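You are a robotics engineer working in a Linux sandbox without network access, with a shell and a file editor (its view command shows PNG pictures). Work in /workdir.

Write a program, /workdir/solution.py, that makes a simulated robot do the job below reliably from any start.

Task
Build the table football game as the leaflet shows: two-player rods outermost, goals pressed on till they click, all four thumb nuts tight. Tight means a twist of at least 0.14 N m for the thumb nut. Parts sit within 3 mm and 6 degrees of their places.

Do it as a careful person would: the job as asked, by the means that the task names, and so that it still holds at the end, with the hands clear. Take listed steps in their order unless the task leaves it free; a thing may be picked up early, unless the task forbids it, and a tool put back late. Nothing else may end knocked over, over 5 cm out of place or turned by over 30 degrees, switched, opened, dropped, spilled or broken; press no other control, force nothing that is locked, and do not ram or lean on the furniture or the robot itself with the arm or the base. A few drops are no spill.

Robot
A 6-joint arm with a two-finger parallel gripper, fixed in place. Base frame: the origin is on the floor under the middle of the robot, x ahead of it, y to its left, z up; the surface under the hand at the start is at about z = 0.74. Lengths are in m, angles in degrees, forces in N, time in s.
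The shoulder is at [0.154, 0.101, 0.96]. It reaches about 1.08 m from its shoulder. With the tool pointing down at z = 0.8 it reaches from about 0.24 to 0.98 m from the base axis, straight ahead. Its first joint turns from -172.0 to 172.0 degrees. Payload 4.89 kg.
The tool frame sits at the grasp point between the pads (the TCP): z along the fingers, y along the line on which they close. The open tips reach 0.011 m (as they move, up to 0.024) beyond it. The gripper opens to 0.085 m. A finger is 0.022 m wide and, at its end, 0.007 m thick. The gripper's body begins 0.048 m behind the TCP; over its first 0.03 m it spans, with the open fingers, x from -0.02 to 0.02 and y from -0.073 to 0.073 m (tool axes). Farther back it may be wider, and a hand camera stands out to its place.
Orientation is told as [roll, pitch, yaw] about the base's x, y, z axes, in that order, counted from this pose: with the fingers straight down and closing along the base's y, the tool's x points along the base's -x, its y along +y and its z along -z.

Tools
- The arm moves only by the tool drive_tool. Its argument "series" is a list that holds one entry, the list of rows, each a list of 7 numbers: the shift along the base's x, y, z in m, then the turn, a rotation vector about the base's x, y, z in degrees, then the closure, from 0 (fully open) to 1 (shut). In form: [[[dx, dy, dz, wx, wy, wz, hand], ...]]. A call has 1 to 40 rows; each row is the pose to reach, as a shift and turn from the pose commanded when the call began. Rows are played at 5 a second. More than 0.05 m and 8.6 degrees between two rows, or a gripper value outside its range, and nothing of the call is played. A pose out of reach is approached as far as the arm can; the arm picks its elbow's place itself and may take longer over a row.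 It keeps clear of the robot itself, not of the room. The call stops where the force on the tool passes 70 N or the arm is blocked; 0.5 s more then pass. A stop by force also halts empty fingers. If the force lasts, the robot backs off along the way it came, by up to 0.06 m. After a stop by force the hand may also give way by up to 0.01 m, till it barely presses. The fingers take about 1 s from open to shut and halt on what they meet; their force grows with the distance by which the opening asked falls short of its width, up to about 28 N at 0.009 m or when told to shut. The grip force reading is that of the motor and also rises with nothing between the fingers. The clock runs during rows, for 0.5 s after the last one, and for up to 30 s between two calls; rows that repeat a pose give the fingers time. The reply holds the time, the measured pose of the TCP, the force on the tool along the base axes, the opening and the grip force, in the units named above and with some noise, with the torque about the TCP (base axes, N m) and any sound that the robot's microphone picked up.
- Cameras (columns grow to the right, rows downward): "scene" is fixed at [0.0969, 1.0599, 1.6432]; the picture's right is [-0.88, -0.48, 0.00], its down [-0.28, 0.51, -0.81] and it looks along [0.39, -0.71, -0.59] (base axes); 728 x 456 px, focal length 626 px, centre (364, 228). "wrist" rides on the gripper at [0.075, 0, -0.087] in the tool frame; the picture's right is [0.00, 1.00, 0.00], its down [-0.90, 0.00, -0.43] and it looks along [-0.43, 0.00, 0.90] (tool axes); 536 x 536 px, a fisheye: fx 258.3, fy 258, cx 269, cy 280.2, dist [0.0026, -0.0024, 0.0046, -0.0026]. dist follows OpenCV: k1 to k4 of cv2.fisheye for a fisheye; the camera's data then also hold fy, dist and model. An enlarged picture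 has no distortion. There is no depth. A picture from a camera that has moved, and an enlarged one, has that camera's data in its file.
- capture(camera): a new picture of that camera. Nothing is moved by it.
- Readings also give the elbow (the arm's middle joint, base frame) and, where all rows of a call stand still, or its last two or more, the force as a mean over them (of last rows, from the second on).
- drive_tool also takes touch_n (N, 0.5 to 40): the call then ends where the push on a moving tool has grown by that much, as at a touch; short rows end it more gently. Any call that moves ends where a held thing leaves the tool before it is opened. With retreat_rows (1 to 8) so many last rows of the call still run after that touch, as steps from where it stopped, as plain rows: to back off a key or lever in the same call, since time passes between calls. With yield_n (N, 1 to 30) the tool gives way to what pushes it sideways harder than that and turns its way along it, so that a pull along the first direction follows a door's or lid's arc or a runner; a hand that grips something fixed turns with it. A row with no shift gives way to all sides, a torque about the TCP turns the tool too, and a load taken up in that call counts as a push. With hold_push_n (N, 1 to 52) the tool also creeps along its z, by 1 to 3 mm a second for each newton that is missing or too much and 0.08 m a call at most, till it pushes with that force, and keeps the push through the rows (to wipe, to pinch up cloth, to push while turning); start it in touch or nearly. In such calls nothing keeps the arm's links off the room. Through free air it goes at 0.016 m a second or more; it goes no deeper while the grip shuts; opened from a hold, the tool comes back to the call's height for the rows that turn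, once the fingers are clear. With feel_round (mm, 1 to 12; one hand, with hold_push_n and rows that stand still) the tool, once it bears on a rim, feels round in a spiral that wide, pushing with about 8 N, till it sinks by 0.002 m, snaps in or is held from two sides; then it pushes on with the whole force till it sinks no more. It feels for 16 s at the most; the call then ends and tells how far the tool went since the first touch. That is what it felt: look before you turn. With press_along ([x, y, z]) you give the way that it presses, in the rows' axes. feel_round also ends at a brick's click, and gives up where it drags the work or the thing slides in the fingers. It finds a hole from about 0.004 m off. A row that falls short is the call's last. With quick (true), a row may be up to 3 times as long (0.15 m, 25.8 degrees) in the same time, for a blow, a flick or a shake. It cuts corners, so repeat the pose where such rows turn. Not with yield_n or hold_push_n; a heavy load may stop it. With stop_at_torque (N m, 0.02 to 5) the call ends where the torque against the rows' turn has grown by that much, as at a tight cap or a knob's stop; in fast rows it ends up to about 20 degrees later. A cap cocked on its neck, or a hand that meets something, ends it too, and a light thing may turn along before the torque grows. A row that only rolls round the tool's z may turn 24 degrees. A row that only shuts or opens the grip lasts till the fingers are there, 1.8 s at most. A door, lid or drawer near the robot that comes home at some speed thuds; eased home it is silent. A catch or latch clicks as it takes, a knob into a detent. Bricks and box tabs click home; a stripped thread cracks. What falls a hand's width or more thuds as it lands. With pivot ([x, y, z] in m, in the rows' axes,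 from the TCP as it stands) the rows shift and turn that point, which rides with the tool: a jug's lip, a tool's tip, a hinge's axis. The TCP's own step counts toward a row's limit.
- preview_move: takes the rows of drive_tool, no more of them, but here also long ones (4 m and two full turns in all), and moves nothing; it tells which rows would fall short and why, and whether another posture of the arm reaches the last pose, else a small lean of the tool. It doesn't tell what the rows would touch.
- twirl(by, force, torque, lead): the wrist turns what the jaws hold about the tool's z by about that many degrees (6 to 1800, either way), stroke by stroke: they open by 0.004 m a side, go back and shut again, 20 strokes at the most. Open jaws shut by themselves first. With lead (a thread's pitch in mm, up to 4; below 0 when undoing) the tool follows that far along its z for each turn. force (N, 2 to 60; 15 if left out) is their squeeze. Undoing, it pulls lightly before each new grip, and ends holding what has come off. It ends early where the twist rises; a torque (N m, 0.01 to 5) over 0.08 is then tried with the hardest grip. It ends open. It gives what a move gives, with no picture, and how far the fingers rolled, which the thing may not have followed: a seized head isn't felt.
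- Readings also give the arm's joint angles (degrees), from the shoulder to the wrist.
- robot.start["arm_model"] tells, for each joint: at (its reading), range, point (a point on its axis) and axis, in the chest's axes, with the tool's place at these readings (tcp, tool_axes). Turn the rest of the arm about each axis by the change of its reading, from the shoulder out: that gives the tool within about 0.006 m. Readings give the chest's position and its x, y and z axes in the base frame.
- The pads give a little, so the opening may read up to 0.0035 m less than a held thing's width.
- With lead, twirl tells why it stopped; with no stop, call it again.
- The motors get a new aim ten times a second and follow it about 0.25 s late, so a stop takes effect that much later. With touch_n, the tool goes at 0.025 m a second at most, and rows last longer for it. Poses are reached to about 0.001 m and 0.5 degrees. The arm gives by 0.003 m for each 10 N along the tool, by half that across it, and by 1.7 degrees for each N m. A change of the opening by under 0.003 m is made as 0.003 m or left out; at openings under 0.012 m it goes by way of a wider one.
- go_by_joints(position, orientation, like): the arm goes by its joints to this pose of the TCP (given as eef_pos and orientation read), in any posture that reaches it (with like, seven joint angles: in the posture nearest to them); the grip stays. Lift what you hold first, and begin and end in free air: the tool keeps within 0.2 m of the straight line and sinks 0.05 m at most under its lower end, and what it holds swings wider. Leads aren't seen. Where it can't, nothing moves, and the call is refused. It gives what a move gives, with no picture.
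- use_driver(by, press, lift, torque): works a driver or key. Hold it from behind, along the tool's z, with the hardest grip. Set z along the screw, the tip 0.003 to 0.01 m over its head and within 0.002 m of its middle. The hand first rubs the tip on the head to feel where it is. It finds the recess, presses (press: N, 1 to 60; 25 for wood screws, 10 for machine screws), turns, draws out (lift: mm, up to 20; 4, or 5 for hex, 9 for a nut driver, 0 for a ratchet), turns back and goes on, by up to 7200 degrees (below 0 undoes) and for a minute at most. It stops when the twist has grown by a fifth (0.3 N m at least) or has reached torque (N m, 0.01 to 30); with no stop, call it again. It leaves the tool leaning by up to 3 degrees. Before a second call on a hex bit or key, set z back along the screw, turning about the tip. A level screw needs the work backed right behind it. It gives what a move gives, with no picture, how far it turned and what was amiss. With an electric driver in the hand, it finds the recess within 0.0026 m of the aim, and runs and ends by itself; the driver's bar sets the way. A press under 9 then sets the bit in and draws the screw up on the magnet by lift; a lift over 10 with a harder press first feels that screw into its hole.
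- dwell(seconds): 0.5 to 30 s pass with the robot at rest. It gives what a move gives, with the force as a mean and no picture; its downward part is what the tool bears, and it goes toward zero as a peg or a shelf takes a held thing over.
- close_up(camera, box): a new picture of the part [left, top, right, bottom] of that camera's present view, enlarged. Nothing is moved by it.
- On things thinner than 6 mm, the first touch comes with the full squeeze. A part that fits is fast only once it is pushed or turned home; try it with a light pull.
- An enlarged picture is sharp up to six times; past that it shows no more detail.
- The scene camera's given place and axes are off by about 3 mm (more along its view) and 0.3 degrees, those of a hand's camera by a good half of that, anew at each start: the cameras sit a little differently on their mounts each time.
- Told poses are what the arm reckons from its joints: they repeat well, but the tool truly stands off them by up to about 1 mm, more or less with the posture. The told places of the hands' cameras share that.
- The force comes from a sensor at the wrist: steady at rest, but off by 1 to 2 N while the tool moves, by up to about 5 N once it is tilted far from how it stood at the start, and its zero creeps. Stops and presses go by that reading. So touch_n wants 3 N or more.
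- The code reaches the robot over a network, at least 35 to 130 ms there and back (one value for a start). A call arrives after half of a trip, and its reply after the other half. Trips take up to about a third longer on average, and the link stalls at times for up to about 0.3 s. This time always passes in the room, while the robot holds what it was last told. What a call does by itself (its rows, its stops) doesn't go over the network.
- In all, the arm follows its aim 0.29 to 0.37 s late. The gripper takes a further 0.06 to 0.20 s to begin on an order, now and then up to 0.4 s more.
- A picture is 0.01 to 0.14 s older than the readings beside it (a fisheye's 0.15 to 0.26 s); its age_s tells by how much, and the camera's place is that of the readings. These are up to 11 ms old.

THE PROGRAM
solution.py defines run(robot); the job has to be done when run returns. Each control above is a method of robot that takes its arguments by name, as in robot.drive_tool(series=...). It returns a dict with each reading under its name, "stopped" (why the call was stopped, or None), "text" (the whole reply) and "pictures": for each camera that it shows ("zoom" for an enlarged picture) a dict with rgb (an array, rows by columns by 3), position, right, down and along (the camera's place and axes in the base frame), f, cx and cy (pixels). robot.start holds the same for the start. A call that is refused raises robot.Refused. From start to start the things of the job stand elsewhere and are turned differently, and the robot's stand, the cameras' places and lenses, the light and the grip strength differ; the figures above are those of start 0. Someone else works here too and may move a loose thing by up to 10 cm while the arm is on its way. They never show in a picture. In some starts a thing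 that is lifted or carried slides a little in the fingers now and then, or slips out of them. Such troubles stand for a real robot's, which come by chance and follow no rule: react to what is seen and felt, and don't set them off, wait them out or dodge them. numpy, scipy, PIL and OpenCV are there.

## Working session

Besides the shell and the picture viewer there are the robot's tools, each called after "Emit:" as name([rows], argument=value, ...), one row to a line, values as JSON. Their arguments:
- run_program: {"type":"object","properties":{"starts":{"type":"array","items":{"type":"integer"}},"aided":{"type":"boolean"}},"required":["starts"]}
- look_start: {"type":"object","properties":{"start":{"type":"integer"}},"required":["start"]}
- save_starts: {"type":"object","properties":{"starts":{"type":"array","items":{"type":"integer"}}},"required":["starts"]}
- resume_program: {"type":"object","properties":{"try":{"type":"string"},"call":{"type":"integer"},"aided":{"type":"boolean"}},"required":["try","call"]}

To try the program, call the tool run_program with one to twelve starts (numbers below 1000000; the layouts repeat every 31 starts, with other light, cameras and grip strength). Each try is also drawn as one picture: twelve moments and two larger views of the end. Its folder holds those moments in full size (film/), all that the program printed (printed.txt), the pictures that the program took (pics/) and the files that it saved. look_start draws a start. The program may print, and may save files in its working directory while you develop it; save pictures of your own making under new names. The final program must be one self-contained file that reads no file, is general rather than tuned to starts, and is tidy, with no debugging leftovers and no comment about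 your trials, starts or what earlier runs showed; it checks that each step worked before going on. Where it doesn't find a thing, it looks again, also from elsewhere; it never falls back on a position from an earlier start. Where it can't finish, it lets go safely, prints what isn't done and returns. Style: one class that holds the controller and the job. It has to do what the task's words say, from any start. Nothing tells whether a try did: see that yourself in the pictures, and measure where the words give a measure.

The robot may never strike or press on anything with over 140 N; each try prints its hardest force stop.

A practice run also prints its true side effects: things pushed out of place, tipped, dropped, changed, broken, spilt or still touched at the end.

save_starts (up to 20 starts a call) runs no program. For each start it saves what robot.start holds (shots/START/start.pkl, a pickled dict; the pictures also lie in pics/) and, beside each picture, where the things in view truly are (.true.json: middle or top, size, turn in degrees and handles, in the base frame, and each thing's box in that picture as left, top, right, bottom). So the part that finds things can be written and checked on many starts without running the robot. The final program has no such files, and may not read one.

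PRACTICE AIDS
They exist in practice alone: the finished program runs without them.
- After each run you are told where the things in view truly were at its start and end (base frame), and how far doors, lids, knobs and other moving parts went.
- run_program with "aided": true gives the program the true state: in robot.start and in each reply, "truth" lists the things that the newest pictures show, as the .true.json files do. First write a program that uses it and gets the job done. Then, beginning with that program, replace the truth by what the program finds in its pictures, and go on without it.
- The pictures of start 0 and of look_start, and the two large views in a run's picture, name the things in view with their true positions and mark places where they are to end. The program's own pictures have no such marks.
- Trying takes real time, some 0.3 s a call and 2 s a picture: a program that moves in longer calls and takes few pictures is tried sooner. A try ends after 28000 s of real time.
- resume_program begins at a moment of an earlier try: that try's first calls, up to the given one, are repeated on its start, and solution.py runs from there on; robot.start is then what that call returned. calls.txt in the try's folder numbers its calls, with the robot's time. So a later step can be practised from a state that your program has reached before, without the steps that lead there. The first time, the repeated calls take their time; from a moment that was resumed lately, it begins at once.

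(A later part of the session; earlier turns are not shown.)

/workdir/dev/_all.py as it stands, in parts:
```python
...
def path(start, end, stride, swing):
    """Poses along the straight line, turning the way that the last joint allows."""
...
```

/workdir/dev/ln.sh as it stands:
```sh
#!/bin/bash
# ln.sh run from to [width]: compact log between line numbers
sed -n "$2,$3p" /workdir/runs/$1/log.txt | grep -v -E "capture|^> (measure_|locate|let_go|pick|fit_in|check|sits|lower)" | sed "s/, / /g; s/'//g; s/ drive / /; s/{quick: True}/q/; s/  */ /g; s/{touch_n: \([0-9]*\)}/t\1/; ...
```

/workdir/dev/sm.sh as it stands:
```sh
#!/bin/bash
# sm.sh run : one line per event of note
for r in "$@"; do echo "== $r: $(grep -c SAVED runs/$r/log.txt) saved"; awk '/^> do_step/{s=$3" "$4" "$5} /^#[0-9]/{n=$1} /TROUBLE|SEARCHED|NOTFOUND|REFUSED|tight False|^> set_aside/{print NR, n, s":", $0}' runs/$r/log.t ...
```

Emit:
run_program(starts=[9,10,11,14,15,16,17,18])

```text
start 9: the program ran to its end; ended at 1538 s after 506 calls; force stops 0; side effects: none; picture: runs/019_start9/film.png
truly, at the start (base frame, m): end wall middle [0.516, -0.104, 0.768], turned 28.0 degrees; side wall middle [0.606, -0.43, 0.773], turned -3.0 degrees; top rail middle [0.599, -0.54, 0.769], turned -3.0 degrees; red score bar middle [0.475, 0.15, 0.753], turned -140.0 degrees; small white ball middle [0.756, 0.386, 0.75], turned 105.0 degrees; end wall middle [0.979, -0.426, 0.768], turned -67.0 degrees; side wall middle [0.602, -0.486, 0.773], turned -3.0 degrees; top rail middle [0.596, -0.594, 0.769], turned -3.0 degrees; blue score bar middle [0.592, 0.45, 0.753], turned 174.0 degrees; small white ball middle [0.771, 0.346, 0.75], turned 158.0 degrees; red two-player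 rod middle [0.697, 0.15, 0.78], turned -90.0 degrees; blue three-player rod middle [0.697, 0.25, 0.78], turned -90.0 degrees; red three-player rod middle [0.697, 0.1, 0.78], turned -90.0 degrees; blue two-player rod middle [0.697, 0.2, 0.78], turned -90.0 degrees; red goal middle [0.67, 0.332, 0.757], turned -106.0 degrees; blue goal middle [0.744, 0.5, 0.757], turned 131.0 degrees
truly, at the end (base frame, m): end wall middle [0.712, -0.015, 0.788], turned -90.0 degrees; side wall middle [0.801, -0.16, 0.785], turned 90.0 degrees; top rail middle [0.801, -0.16, 0.815], turned 90.0 degrees; red score bar middle [0.713, -0.016, 0.823], turned -90.0 degrees; small white ball middle [0.801, -0.16, 0.828], turned -165.0 degrees; end wall middle [0.713, -0.305, 0.788], turned 90.0 degrees; side wall middle [0.625, -0.16, 0.785], turned 90.0 degrees; top rail middle [0.625, -0.161, 0.815], turned 90.0 degrees; blue score bar middle [0.714, -0.305, 0.823], turned -90.0 degrees; small white ball middle [0.625, -0.161, 0.828], turned 112.0 degrees; red two-player rod middle [0.688, -0.065, 0.793], turned -90.0 degrees; blue three-player rod middle [0.738, -0.128, 0.793], turned 90.0 degrees; red three-player rod middle [0.688, -0.192, 0.793], turned -90.0 degrees; blue two-player rod middle [0.739, -0.256, 0.793], turned 90.0 degrees; red goal middle [0.713, 0.013, 0.777], turned -90.0 degrees; blue goal middle [0.713, -0.334, 0.777], turned -90.0 degrees
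thumb nut: it is no longer between the fingers
Not done: []

start 10: the program ran to its end; ended at 1587 s after 506 calls; force stops 0; side effects: none; picture: runs/019_start10/film.png
truly, at the start (base frame, m): end wall middle [0.566, -0.19, 0.768], turned 5.0 degrees; side wall middle [0.724, -0.449, 0.773], turned -18.0 degrees; top rail middle [0.69, -0.553, 0.769], turned -18.0 degrees; red score bar middle [0.708, 0.527, 0.753], turned -53.0 degrees; small white ball middle [0.633, 0.602, 0.75], turned -61.0 degrees; end wall middle [0.767, -0.332, 0.768], turned -88.0 degrees; side wall middle [0.706, -0.502, 0.773], turned -18.0 degrees; top rail middle [0.673, -0.605, 0.769], turned -18.0 degrees; blue score bar middle [0.551, 0.103, 0.753], turned -145.0 degrees; small white ball middle [0.774, 0.594, 0.75], turned -125.0 degrees; red two-player rod middle [0.708, 0.259, 0.78], turned -87.0 degrees; blue three-player rod middle [0.702, 0.359, 0.78], turned -87.0 degrees; red three-player rod middle [0.726, 0.196, 0.778], turned -97.0 degrees; blue two-player rod middle [0.705, 0.309, 0.78], turned -87.0 degrees; red goal middle [0.491, 0.349, 0.757], turned -87.0 degrees; blue goal middle [0.888, 0.583, 0.757], turned 135.0 degrees
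truly, at the end (base frame, m): end wall middle [0.713, 0.085, 0.788], turned -90.0 degrees; side wall middle [0.625, -0.06, 0.785], turned 90.0 degrees; top rail middle [0.801, -0.06, 0.815], turned 90.0 degrees; red score bar middle [0.712, 0.085, 0.823], turned -90.0 degrees; small white ball middle [0.801, -0.06, 0.828], turned -105.0 degrees; end wall middle [0.713, -0.205, 0.788], turned 90.0 degrees; side wall middle [0.801, -0.06, 0.785], turned 90.0 degrees; top rail middle [0.626, -0.061, 0.815], turned 90.0 degrees; blue score bar middle [0.713, -0.205, 0.823], turned -90.0 degrees; small white ball middle [0.626, -0.061, 0.828], turned -171.0 degrees; red two-player rod middle [0.688, 0.036, 0.793], turned -90.0 degrees; blue three-player rod middle [0.738, -0.028, 0.793], turned 90.0 degrees; red three-player rod middle [0.688, -0.092, 0.793], turned -90.0 degrees; blue two-player rod middle [0.739, -0.156, 0.793], turned 90.0 degrees; red goal middle [0.713, 0.113, 0.777], turned -90.0 degrees; blue goal middle [0.713, -0.234, 0.777], turned -90.0 degrees
Not done: []

start 11: the program ran to its end; ended at 1345 s after 460 calls; force stops 0; side effects: none; picture: runs/019_start11/film.png
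truly, at the start (base frame, m): end wall middle [0.637, -0.488, 0.768], turned 91.0 degrees; side wall middle [0.639, -0.576, 0.773], turned -11.0 degrees; top rail middle [0.617, -0.684, 0.769], turned -11.0 degrees; red score bar middle [0.649, 0.445, 0.753], turned 93.0 degrees; small white ball middle [0.917, 0.461, 0.75], turned -20.0 degrees; end wall middle [0.937, -0.514, 0.768], turned 110.0 degrees; side wall middle [0.628, -0.631, 0.773], turned -11.0 degrees; top rail middle [0.607, -0.737, 0.769], turned -11.0 degrees; blue score bar middle [0.554, 0.368, 0.753], turned -68.0 degrees; small white ball middle [0.769, 0.408, 0.75], turned -156.0 degrees; red two-player rod middle [0.716, 0.094, 0.78], turned -80.0 degrees; blue three-player rod middle [0.7, 0.193, 0.78], turned -80.0 degrees; red three-player rod middle [0.519, 0.138, 0.768], turned -3.0 degrees; blue two-player rod middle [0.708, 0.144, 0.78], turned -80.0 degrees; red goal middle [0.608, 0.307, 0.757], turned -88.0 degrees; blue goal middle [0.726, 0.306, 0.757], turned -24.0 degrees
truly, at the end (base frame, m): end wall middle [0.713, -0.065, 0.788], turned -90.0 degrees; side wall middle [0.801, -0.21, 0.785], turned -90.0 degrees; top rail middle [0.801, -0.21, 0.815], turned 90.0 degrees; red score bar middle [0.649, 0.445, 0.753], turned 93.0 degrees; small white ball middle [0.917, 0.461, 0.75], turned -20.0 degrees; end wall middle [0.712, -0.355, 0.788], turned 90.0 degrees; side wall middle [0.625, -0.21, 0.785], turned 90.0 degrees; top rail middle [0.624, -0.211, 0.815], turned 90.0 degrees; blue score bar middle [0.554, 0.368, 0.753], turned -68.0 degrees; small white ball middle [0.769, 0.408, 0.75], turned -156.0 degrees; red two-player rod middle [0.686, -0.114, 0.793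], turned -90.0 degrees; blue three-player rod middle [0.737, -0.178, 0.793], turned 90.0 degrees; red three-player rod middle [0.687, -0.241, 0.793], turned -90.0 degrees; blue two-player rod middle [0.738, -0.305, 0.793], turned 90.0 degrees; red goal middle [0.712, -0.036, 0.777], turned -90.0 degrees; blue goal middle [0.713, -0.383, 0.777], turned -90.0 degrees
thumb nut: it is no longer between the fingers
thumb nut: the fingers did not get it
thumb nut: there is no way to hold it
thumb nut: there is no way to hold it
thumb nut: there is no way to hold it
thumb nut: there is no way to hold it
thumb nut: there is no way to hold it
thumb nut: there is no way to hold it
thumb nut: there is no way to hold it
thumb nut: there is no way to hold it
thumb nut: there is no way to hold it
thumb nut: there is no way to hold it
thumb nut: giving up
Not done: ['thumb nut', 'red score bar', 'blue score bar', 'ball', 'ball']

start 14: the program ran to its end; ended at 459 s after 216 calls; force stops 0; side effects: none; picture: runs/019_start14/film.png
truly, at the start (base frame, m): end wall middle [0.687, -0.358, 0.768], turned 90.0 degrees; side wall middle [0.73, -0.491, 0.773], turned 15.0 degrees; top rail middle [0.757, -0.598, 0.769], turned 15.0 degrees; red score bar middle [0.435, 0.272, 0.753], turned 74.0 degrees; small white ball middle [0.418, 0.325, 0.75], turned -138.0 degrees; end wall middle [0.663, -0.407, 0.768], turned -92.0 degrees; side wall middle [0.744, -0.545, 0.773], turned 15.0 degrees; top rail middle [0.771, -0.65, 0.769], turned 15.0 degrees; blue score bar middle [0.58, 0.397, 0.753], turned 106.0 degrees; small white ball middle [0.803, 0.315, 0.75], turned 60.0 degrees; red two-player rod middle [0.65, 0.198, 0.78], turned -86.0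 degrees; blue three-player rod middle [0.556, 0.5, 0.768], turned 92.0 degrees; red three-player rod middle [0.468, -0.107, 0.768], turned 19.0 degrees; blue two-player rod middle [0.647, 0.248, 0.78], turned -86.0 degrees; red goal middle [0.82, 0.548, 0.757], turned 121.0 degrees; blue goal middle [0.696, 0.417, 0.757], turned -145.0 degrees
truly, at the end (base frame, m): end wall middle [0.663, -0.255, 0.788], turned 90.0 degrees; side wall middle [0.751, -0.11, 0.785], turned -90.0 degrees; top rail middle [0.757, -0.598, 0.769], turned 15.0 degrees; red score bar middle [0.435, 0.272, 0.753], turned 74.0 degrees; small white ball middle [0.418, 0.325, 0.75], turned -138.0 degrees; end wall middle [0.662, 0.035, 0.788], turned -90.0 degrees; side wall middle [0.575, -0.111, 0.785], turned 90.0 degrees; top rail middle [0.771, -0.65, 0.769], turned 15.0 degrees; blue score bar middle [0.58, 0.397, 0.753], turned 106.0 degrees; small white ball middle [0.803, 0.315, 0.75], turned 60.0 degrees; red two-player rod middle [0.65, 0.198, 0.78], turned -86.0 degrees; blue three-player rod middle [0.556, 0.5, 0.768], turned 92.0 degrees; red three-player rod middle [0.468, -0.107, 0.768], turned 19.0 degrees; blue two-player rod middle [0.647, 0.248, 0.78], turned -86.0 degrees; red goal middle [0.529, 0.597, 0.756], turned 3.0 degrees; blue goal middle [0.696, 0.417, 0.757], turned -145.0 degrees
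thumb nut: it is no longer between the fingers
red goal: it has left the fingers
red goal: there is no way to hold it
red goal: there is no way to hold it
red goal: there is no way to hold it
red goal: there is no way to hold it
red goal: there is no way to hold it
red goal: there is no way to hold it
red goal: there is no way to hold it
red goal: there is no way to hold it
red goal: there is no way to hold it
red goal: there is no way to hold it
red goal: giving up
Not done: ['red goal', 'blue goal', 'red three-player rod', 'red two-player rod', 'blue three-player rod', 'blue two-player rod', 'top rail', 'top rail', 'thumb nut', 'thumb nut', 'thumb nut', 'thumb nut', 'red score bar', 'blue score bar', 'ball', 'ball']

start 15: the program ran to its end; ended at 331 s after 164 calls; force stops 0; side effects: none; picture: runs/019_start15/film.png
truly, at the start (base frame, m): end wall middle [0.666, -0.483, 0.768], turned 91.0 degrees; side wall middle [0.619, -0.569, 0.773], turned -20.0 degrees; top rail middle [0.582, -0.672, 0.769], turned -20.0 degrees; red score bar middle [0.68, 0.345, 0.753], turned 22.0 degrees; small white ball middle [0.501, 0.41, 0.75], turned -6.0 degrees; end wall middle [0.414, -0.265, 0.768], turned 2.0 degrees; side wall middle [0.6, -0.622, 0.773], turned -20.0 degrees; top rail middle [0.564, -0.723, 0.769], turned -20.0 degrees; blue score bar middle [0.429, 0.274, 0.753], turned -173.0 degrees; small white ball middle [0.799, -0.024, 0.75], turned 1.0 degrees; red two-player rod middle [0.648, 0.116, 0.78], turned -92.0 degrees; blue three-player rod middle [0.651, 0.216, 0.78], turned -92.0 degrees; red three-player rod middle [0.647, 0.066, 0.78], turned -92.0 degrees; blue two-player rod middle [0.649, 0.166, 0.78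], turned -92.0 degrees; red goal middle [0.589, 0.318, 0.757], turned 75.0 degrees; blue goal middle [0.412, 0.426, 0.757], turned -112.0 degrees
truly, at the end (base frame, m): end wall middle [0.664, -0.355, 0.788], turned 90.0 degrees; side wall middle [0.611, -0.59, 0.768], turned -20.0 degrees; top rail middle [0.582, -0.672, 0.769], turned -20.0 degrees; red score bar middle [0.68, 0.345, 0.753], turned 22.0 degrees; small white ball middle [0.501, 0.41, 0.75], turned -6.0 degrees; end wall middle [0.662, -0.065, 0.788], turned -90.0 degrees; side wall middle [0.751, -0.21, 0.785], turned -90.0 degrees; top rail middle [0.564, -0.723, 0.769], turned -20.0 degrees; blue score bar middle [0.429, 0.274, 0.753], turned -173.0 degrees; small white ball middle [0.799, -0.024, 0.75], turned 1.0 degrees; red two-player rod middle [0.648, 0.116, 0.78], turned -92.0 degrees; blue three-player rod middle [0.651, 0.216, 0.78], turned -92.0 degrees; red three-player rod middle [0.647, 0.066, 0.78], turned -92.0 degrees; blue two-player rod middle [0.649, 0.166, 0.78], turned -92.0 degrees; red goal middle [0.589, 0.318, 0.757], turned 75.0 degrees; blue goal middle [0.412, 0.426, 0.757], turned -112.0 degrees
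side wall: it has left the fingers
side wall: there is no way to hold it
side wall: there is no way to hold it
side wall: there is no way to hold it
side wall: there is no way to hold it
side wall: there is no way to hold it
side wall: there is no way to hold it
side wall: there is no way to hold it
side wall: there is no way to hold it
side wall: there is no way to hold it
side wall: there is no way to hold it
side wall: there is no way to hold it
side wall: giving up
Not done: ['side wall', 'red goal', 'blue goal', 'red three-player rod', 'red two-player rod', 'blue three-player rod', 'blue two-player rod', 'top rail', 'top rail', 'thumb nut', 'thumb nut', 'thumb nut', 'thumb nut', 'red score bar', 'blue score bar', 'ball', 'ball']

start 16: the program ran to its end; ended at 1484 s after 460 calls; force stops 0; side effects: tf score red is still touched; picture: runs/019_start16/film.png
truly, at the start (base frame, m): end wall middle [0.677, -0.344, 0.768], turned 92.0 degrees; side wall middle [0.712, -0.442, 0.773], turned 1.0 degrees; top rail middle [0.714, -0.552, 0.769], turned 1.0 degrees; red score bar middle [0.578, 0.472, 0.753], turned -145.0 degrees; small white ball middle [0.557, 0.341, 0.75], turned -132.0 degrees; end wall middle [0.936, -0.249, 0.768], turned 169.0 degrees; side wall middle [0.713, -0.498, 0.773], turned 1.0 degrees; top rail middle [0.716, -0.606, 0.769], turned 1.0 degrees; blue score bar middle [0.475, 0.342, 0.753], turned 3.0 degrees; small white ball middle [0.646, 0.406, 0.75], turned -124.0 degrees; red two-player rod middle [0.663, 0.184, 0.78], turned -90.0 degrees; blue three-player rod middle [0.663, 0.284, 0.78], turned -90.0 degrees; red three-player rod middle [0.663, 0.134, 0.78], turned -90.0 degrees; blue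 two-player rod middle [0.663, 0.234, 0.78], turned -90.0 degrees; red goal middle [0.733, 0.509, 0.757], turned 95.0 degrees; blue goal middle [0.396, 0.512, 0.757], turned -109.0 degrees
truly, at the end (base frame, m): end wall middle [0.663, 0.035, 0.788], turned -90.0 degrees; side wall middle [0.751, -0.11, 0.785], turned 90.0 degrees; top rail middle [0.751, -0.11, 0.815], turned 90.0 degrees; red score bar middle [0.665, 0.036, 1.176], turned -90.0 degrees; small white ball middle [0.557, 0.341, 0.75], turned -132.0 degrees; end wall middle [0.663, -0.255, 0.788], turned 90.0 degrees; side wall middle [0.575, -0.109, 0.785], turned 90.0 degrees; top rail middle [0.575, -0.11, 0.815], turned 90.0 degrees; blue score bar middle [0.475, 0.342, 0.753], turned 3.0 degrees; small white ball middle [0.646, 0.406, 0.75], turned -124.0 degrees; red two-player rod middle [0.637, -0.014, 0.793], turned -90.0 degrees; blue three-player rod middle [0.688, -0.078, 0.793], turned 90.0 degrees; red three-player rod middle [0.637, -0.141, 0.793], turned -90.0 degrees; blue two-player rod middle [0.688, -0.206, 0.793], turned 90.0 degrees; red goal middle [0.663, 0.064, 0.777], turned -90.0 degrees; blue goal middle [0.662, -0.283, 0.777], turned -90.0 degrees
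thumb nut: it is no longer between the fingers
thumb nut: it has left the fingers
red score bar: it has slid in the fingers
red score bar: there is no room to set it down
red score bar: there is no room to set it down
red score bar: there is no room to set it down
red score bar: there is no room to set it down
red score bar: there is no room to set it down
red score bar: there is no room to set it down
red score bar: there is no room to set it down
red score bar: there is no room to set it down
red score bar: there is no room to set it down
red score bar: there is no room to set it down
red score bar: there is no room to set it down
red score bar: giving up
there is no room to set it down
there is no room to set it down
there is no room to set it down
Not done: ['red score bar', 'blue score bar', 'ball', 'ball']

start 17: the program ran to its end; ended at 1524 s after 496 calls; force stops 0; side effects: none; picture: runs/019_start17/film.png
truly, at the start (base frame, m): end wall middle [0.6, -0.309, 0.768], turned 93.0 degrees; side wall middle [0.558, -0.438, 0.773], turned -2.0 degrees; top rail middle [0.555, -0.548, 0.769], turned -2.0 degrees; red score bar middle [0.695, 0.521, 0.753], turned -179.0 degrees; small white ball middle [0.617, 0.562, 0.75], turned -10.0 degrees; end wall middle [0.637, -0.359, 0.768], turned -90.0 degrees; side wall middle [0.556, -0.494, 0.773], turned -2.0 degrees; top rail middle [0.553, -0.602, 0.769], turned -2.0 degrees; blue score bar middle [0.403, 0.537, 0.753], turned 97.0 degrees; small white ball middle [0.735, 0.567, 0.75], turned -68.0 degrees; red two-player rod middle [0.643, 0.237, 0.78], turned -90.0 degrees; blue three-player rod middle [0.643, 0.337, 0.78], turned -90.0 degrees; red three-player rod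 middle [0.818, 0.177, 0.768], turned -2.0 degrees; blue two-player rod middle [0.643, 0.287, 0.78], turned -90.0 degrees; red goal middle [0.416, 0.281, 0.757], turned -100.0 degrees; blue goal middle [0.67, 0.436, 0.757], turned -94.0 degrees
truly, at the end (base frame, m): end wall middle [0.663, -0.205, 0.788], turned 90.0 degrees; side wall middle [0.751, -0.06, 0.785], turned -90.0 degrees; top rail middle [0.751, -0.06, 0.815], turned 90.0 degrees; red score bar middle [0.663, 0.085, 0.823], turned -90.0 degrees; small white ball middle [0.751, -0.06, 0.828], turned 81.0 degrees; end wall middle [0.663, 0.085, 0.788], turned -90.0 degrees; side wall middle [0.575, -0.06, 0.785], turned 90.0 degrees; top rail middle [0.575, -0.061, 0.815], turned 90.0 degrees; blue score bar middle [0.663, -0.205, 0.823], turned -90.0 degrees; small white ball middle [0.575, -0.061, 0.828], turned -113.0 degrees; red two-player rod middle [0.638, 0.035, 0.793], turned -90.0 degrees; blue three-player rod middle [0.689, -0.028, 0.793], turned 90.0 degrees; red three-player rod middle [0.638, -0.092, 0.793], turned -90.0 degrees; blue two-player rod middle [0.689, -0.156, 0.793], turned 90.0 degrees; red goal middle [0.663, 0.113, 0.777], turned -90.0 degrees; blue goal middle [0.663, -0.234, 0.777], turned -90.0 degrees
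thumb nut: it has left the fingers
Not done: []

start 18: the program ran to its end; ended at 286 s after 150 calls; force stops 0; side effects: none; picture: runs/019_start18/film.png
truly, at the start (base frame, m): end wall middle [1.043, -0.271, 0.768], turned -9.0 degrees; side wall middle [0.667, -0.499, 0.773], turned -1.0 degrees; top rail middle [0.666, -0.609, 0.769], turned -1.0 degrees; red score bar middle [0.541, 0.528, 0.753], turned -77.0 degrees; small white ball middle [0.686, 0.479, 0.75], turned 59.0 degrees; end wall middle [0.728, -0.398, 0.768], turned 91.0 degrees; side wall middle [0.667, -0.555, 0.773], turned -1.0 degrees; top rail middle [0.666, -0.663, 0.769], turned -1.0 degrees; blue score bar middle [0.684, 0.395, 0.753], turned -136.0 degrees; small white ball middle [0.797, 0.556, 0.75], turned 158.0 degrees; red two-player rod middle [0.783, 0.213, 0.78], turned -90.0 degrees; blue three-player rod middle [0.784, 0.313, 0.78], turned -90.0 degrees; red three-player rod middle [0.783, 0.163, 0.78], turned -90.0 degrees; blue two-player rod middle [0.783, 0.263, 0.78], turned -90.0 degrees; red goal middle [0.597, 0.326, 0.757], turned 179.0 degrees; blue goal middle [0.792, 0.425, 0.757], turned -104.0 degrees
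truly, at the end (base frame, m): end wall middle [1.044, -0.272, 0.768], turned -9.0 degrees; side wall middle [0.667, -0.499, 0.773], turned -1.0 degrees; top rail middle [0.666, -0.609, 0.769], turned -1.0 degrees; red score bar middle [0.541, 0.528, 0.753], turned -77.0 degrees; small white ball middle [0.686, 0.479, 0.75], turned 59.0 degrees; end wall middle [0.764, 0.035, 0.788], turned -90.0 degrees; side wall middle [0.667, -0.555, 0.773], turned -1.0 degrees; top rail middle [0.666, -0.663, 0.769], turned -1.0 degrees; blue score bar middle [0.684, 0.395, 0.753], turned -136.0 degrees; small white ball middle [0.797, 0.556, 0.75], turned 158.0 degrees; red two-player rod middle [0.783, 0.213, 0.78], turned -90.0 degrees; blue three-player rod middle [0.784, 0.313, 0.78], turned -90.0 degrees; red three-player rod middle [0.783, 0.163, 0.78], turned -90.0 degrees; blue two-player rod middle [0.783, 0.263, 0.78], turned -90.0 degrees; red goal middle [0.597, 0.326, 0.757], turned 179.0 degrees; blue goal middle [0.792, 0.425, 0.757], turned -104.0 degrees
end wall: the fingers did not get it
end wall: the fingers did not get it
end wall: the fingers did not get it
end wall: the fingers did not get it
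end wall: the fingers did not get it
end wall: the fingers did not get it
end wall: the fingers did not get it
end wall: the fingers did not get it
end wall: the fingers did not get it
end wall: the fingers did not get it
end wall: the fingers did not get it
end wall: the fingers did not get it
end wall: giving up
Not done: ['end wall', 'side wall', 'side wall', 'red goal', 'blue goal', 'red three-player rod', 'red two-player rod', 'blue three-player rod', 'blue two-player rod', 'top rail', 'top rail', 'thumb nut', 'thumb nut', 'thumb nut', 'thumb nut', 'red score bar', 'blue score bar', 'ball', 'ball']
```

```bash
cd /workdir && cp solution.py dev/sol_019.py && dev/sm.sh 019_start{11,14,15,16,17,18} | grep -v -E "no way|no room" | cut -c1-150 | uniq -f2 | head -60; dev/ln.sh 019_start18 105 130 150
```

```text
== 019_start11: 16 saved
180 #91 end wall : > set_aside
663 #340 thumb nut : > set_aside
799 #418 thumb nut : TROUBLE it is no longer between the fingers
821 #428 thumb nut : TROUBLE the fingers did not get it
== 019_start14: 5 saved
180 #90 end wall : TROUBLE it is no longer between the fingers
189 #94 end wall : NOTFOUND (809.8 -111.6 740.2 | 0.00 0.00 0.00) share 0.93 n 95
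199 #98 end wall : SEARCHED (882.0 -135.5 740.2 | 0.00 0.00 0.00) share 0.72 n 94
210 #103 end wall : > set_aside
333 #171 red goal : > set_aside
353 #181 red goal : TROUBLE it has left the fingers
365 #186 red goal : SEARCHED (510.9 594.6 756.3 | 134.11 -89.66 48.47) share 0.74 n 557
== 019_start15: 4 saved
233 #120 side wall : TROUBLE it has left the fingers
245 #125 side wall : SEARCHED (632.5 -572.2 742.3 | 89.67 0.09 -19.76) share 0.62 n 307
332 #151 side wall : NOTFOUND (617.8 -620.7 744.6 | 90.25 -0.04 160.26) share 0.60 n 155
342 #155 side wall : SEARCHED (633.5 -573.3 744.2 | 89.76 0.03 -19.74) share 0.60 n 314
== 019_start16: 17 saved
646 #331 thumb nut : TROUBLE it is no longer between the fingers
669 #341 thumb nut : TROUBLE it has left the fingers
681 #346 thumb nut : SEARCHED (440.9 -134.0 740.1 | 0.00 0.00 0.00) share 0.83 n 94
854 #449 red score bar: TROUBLE it has slid in the fingers
859 #450 red score bar: > set_aside
== 019_start17: 21 saved
178 #89 end wall : > set_aside
758 #396 thumb nut : > set_aside
778 #406 thumb nut : TROUBLE it has left the fingers
790 #411 thumb nut : SEARCHED (658.0 -310.9 740.0 | 0.00 0.00 0.00) share 0.83 n 93
== 019_start18: 2 saved
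129 #60 end wall : TROUBLE the fingers did not get it
 bears at 0.4
#52 2 [763.5 34.6 808.9] [-0.2 0.2 0.2] F [-0.18 0.24 1.31] T [-0.02 0.02 0.0] w31.8 
#53 6 [763.3 34.3 878.8] [-0.2 0.2 0.2] F [-0.2 0.3 -0.3] T [-0.05 -0.02 -0.02] w31.8 
 view 13
 board (763.1 -110.6 760.1 | -0.01 -0.03 -90.03) share 1.00 n 493
 off (0.4 0.6 -0.0 | 0.28 -0.59 0.16) share 0.95 n 414 True
SAVED 54 cpu 28
> do_step end wall
#55 14 q [994.0 -264.2 861.7] [32.2 0.2 -99.6] F [0.3 1.23 -1.48] T [-0.19 -0.07 -0.15] w39.9 
 view 14
 found (1043.3 -271.5 741.1 | -0.06 -0.16 -9.55) share 0.87 n 653
#57 15 t7 [1038.1 -270.5 790.7] [32.1 0.2 -99.6] F [0.0 1.2 -1.4] T [-0.18 -0.12 -0.14] w39.9 
 view 15
 preclose (1043.2 -271.5 741.2 | -0.05 -0.29 -9.56) share 0.86 n 490
#59 2 [1038.1 -270.3 790.6] [31.9 -0.2 -99.6] F [-0.04 1.32 -1.18] T [-0.12 -0.08 -0.12] w28.3 g37 
#60 2 [1038.1 -270.3 790.6] [31.9 -0.2 -99.6] F [0.16 1.28 -1.23] T [-0.15 -0.07 -0.14] w40.3 
TROUBLE the fingers did not get it
#61 3 [993.5 -262.9 862.2] [32.0 -0.2 -99.7] F [0.3 1.5 -1.3] T [-0.21 -0.08 -0.16] w40.3 
```

```bash
cd /workdir && dev/ln.sh 019_start11 786 836 150; dev/ln.sh 019_start16 838 860 150; python - <<'E'
import cv2,numpy as np,re
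def lastview(run,line):
    L=open(f'/workdir/runs/{run}/log.txt').read().split('\n')[:line]
    return [int(l.split()[1]) for l in L if l.startswith('  view')][-1]
ims=[]
for r,l in (('019_start11',815),('019_start11',836),('019_start16',856),('019_start14',366),('019_start15',246),('019_start15',343)):
    n=lastview(r,l)
    im=None
    while im is None: im=cv2.imread(f'/workdir/runs/{r}/v{n:03d}.jpg') if __import__('os').path.exists(f'/workdir/runs/{r}/v{n:03d}.jpg') else None; n-=1
    ims.append(cv2.resize(im[100:750,100:760],(528,520)))
cv2.imwrite('/workdir/dev/m.png',np.vstack([np.hstack(ims[:3]),np.hstack(ims[3:])]))
E
```

```text
#414 5 [799.6 -64.7 897.9] [-0.4 0.0 -75.3] F [0.5 -1.0 -0.3] T [0.15 0.06 -0.01] w30.1 
SAVED 414 cpu 74
> do_step thumb nut
#415 13 q [980.7 -305.8 843.0] [0.0 -29.9 -31.4] F [-0.63 -1.45 -0.05] T [0.2 -0.08 0.14] w38.0 
 view 71
 found (1023.4 -330.4 740.2 | 0.00 0.00 0.00) share 0.91 n 95
#417 15 t7 [1017.1 -326.5 769.8] [-0.2 -30.3 -29.9] F [-0.8 -1.3 0.7] T [0.22 -0.04 0.14] w38.0 
 view 72
 preclose (1025.1 -329.3 740.3 | 0.00 -0.00 0.00) share 0.02 n 95
TROUBLE it is no longer between the fingers
#419 3 [980.0 -306.0 842.5] [-0.2 -30.4 -29.9] F [-0.8 -1.3 0.0] T [0.2 -0.05 0.13] w38.0 
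> recover
#420 8 [980.6 -305.5 873.1] [-0.2 -30.3 -29.9] F [-1.11 -1.45 -0.35] T [0.21 -0.12 0.16] w38.0 
> do_step thumb nut
#421 6 q [980.2 -305.2 843.1] [-0.2 -30.3 -29.9] F [-0.78 -1.43 0.01] T [0.23 -0.1 0.16] w38.0 
 view 73
 found (1059.0 -255.6 740.3 | 0.00 0.00 0.00) share 0.91 n 95
#423 9 q [1003.5 -255.8 842.9] [0.3 -29.9 -0.1] F [-0.98 -1.84 0.25] T [0.32 -0.05 0.19] w38.0 
 view 74
 found (1058.5 -255.8 740.3 | 0.00 0.00 0.00) share 0.89 n 94
#425 15 t7 [1044.6 -255.8 770.0] [-0.2 -30.1 0.2] F [-1.0 -2.2 0.5] T [0.3 -0.06 0.18] w38.0 
 view 75
 preclose (1058.5 -255.6 740.2 | -0.03 -0.05 -0.00) share 0.82 n 94
#427 2 [1044.3 -256.0 771.3] [-0.2 -30.3 0.2] F [-1.71 -2.3 2.52] T [0.31 -0.14 0.15] w0.0 g21 
#428 2 [1045.3 -255.4 769.7] [-0.2 -30.2 0.2] F [-1.51 -2.19 1.19] T [0.26 -0.11 0.15] w38.0 
TROUBLE the fingers did not get it
#429 3 [1002.4 -255.7 842.6] [-0.2 -30.3 0.1] F [-0.6 -2.4 -0.2] T [0.33 -0.06 0.19] w38.0 
> recover
#430 8 [1002.7 -256.2 873.7] [-0.2 -30.2 0.2] F [-1.21 -2.28 -0.19] T [0.29 -0.09 0.15] w38.0 
> do_step thumb nut
#431 6 q [1002.6 -256.1 843.7] [-0.1 -30.1 0.1] F [-0.88 -2.16 0.23] T [0.26 -0.1 0.16] w38.0 
 view 76
 found (1069.2 -258.3 740.1 | 0.00 0.00 0.00) share 0.89 n 95
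TROUBLE there is no way to hold it
> recover
#433 8 [1002.7 -256.2 873.6] [-0.1 -30.0 0.1] F [-0.9 -1.96 -0.18] T [0.27 -0.06 0.14] w38.0 
> do_step thumb nut
> do_step red score bar
#443 20 q [577.6 472.9 850.5] [0.1 0.0 -55.3] F [0.03 0.8 -0.5] T [-0.07 -0.06 0.0] w33.6 
 view 75
 found (578.4 472.0 740.0 | -0.04 0.12 34.65) share 0.88 n 363
#445 15 t7 [578.4 472.1 765.2] [0.1 0.0 -55.3] F [0.2 0.9 0.3] T [-0.12 -0.02 0.01] w33.6 
 view 76
 preclose (578.9 471.7 740.0 | -0.04 0.23 34.74) share 0.92 n 354
#447 2 [578.5 472.1 765.3] [-0.3 0.1 -55.3] F [-0.14 0.81 0.9] T [-0.1 -0.08 0.01] w16.1 g26 
#448 18 q [663.2 35.6 861.3] [0.2 0.1 -0.4] F [-0.13 0.16 -0.38] T [-0.05 -0.08 -0.01] w16.1 g26 
 view 77
TROUBLE it has slid in the fingers
 held (-0.5 1.1 21.4 | -179.32 0.05 89.67) share 0.60 n 312 slid -0.5 1.1 -3.9 | -0.0 0.7 -0.3
> recover
#450 8 [663.0 35.6 890.9] [0.2 0.1 -0.4] F [-0.37 0.84 -0.61] T [-0.16 -0.12 -0.02] w16.1 g26 
> do_step red score bar
> set_aside
TROUBLE there is no room to set it down
```

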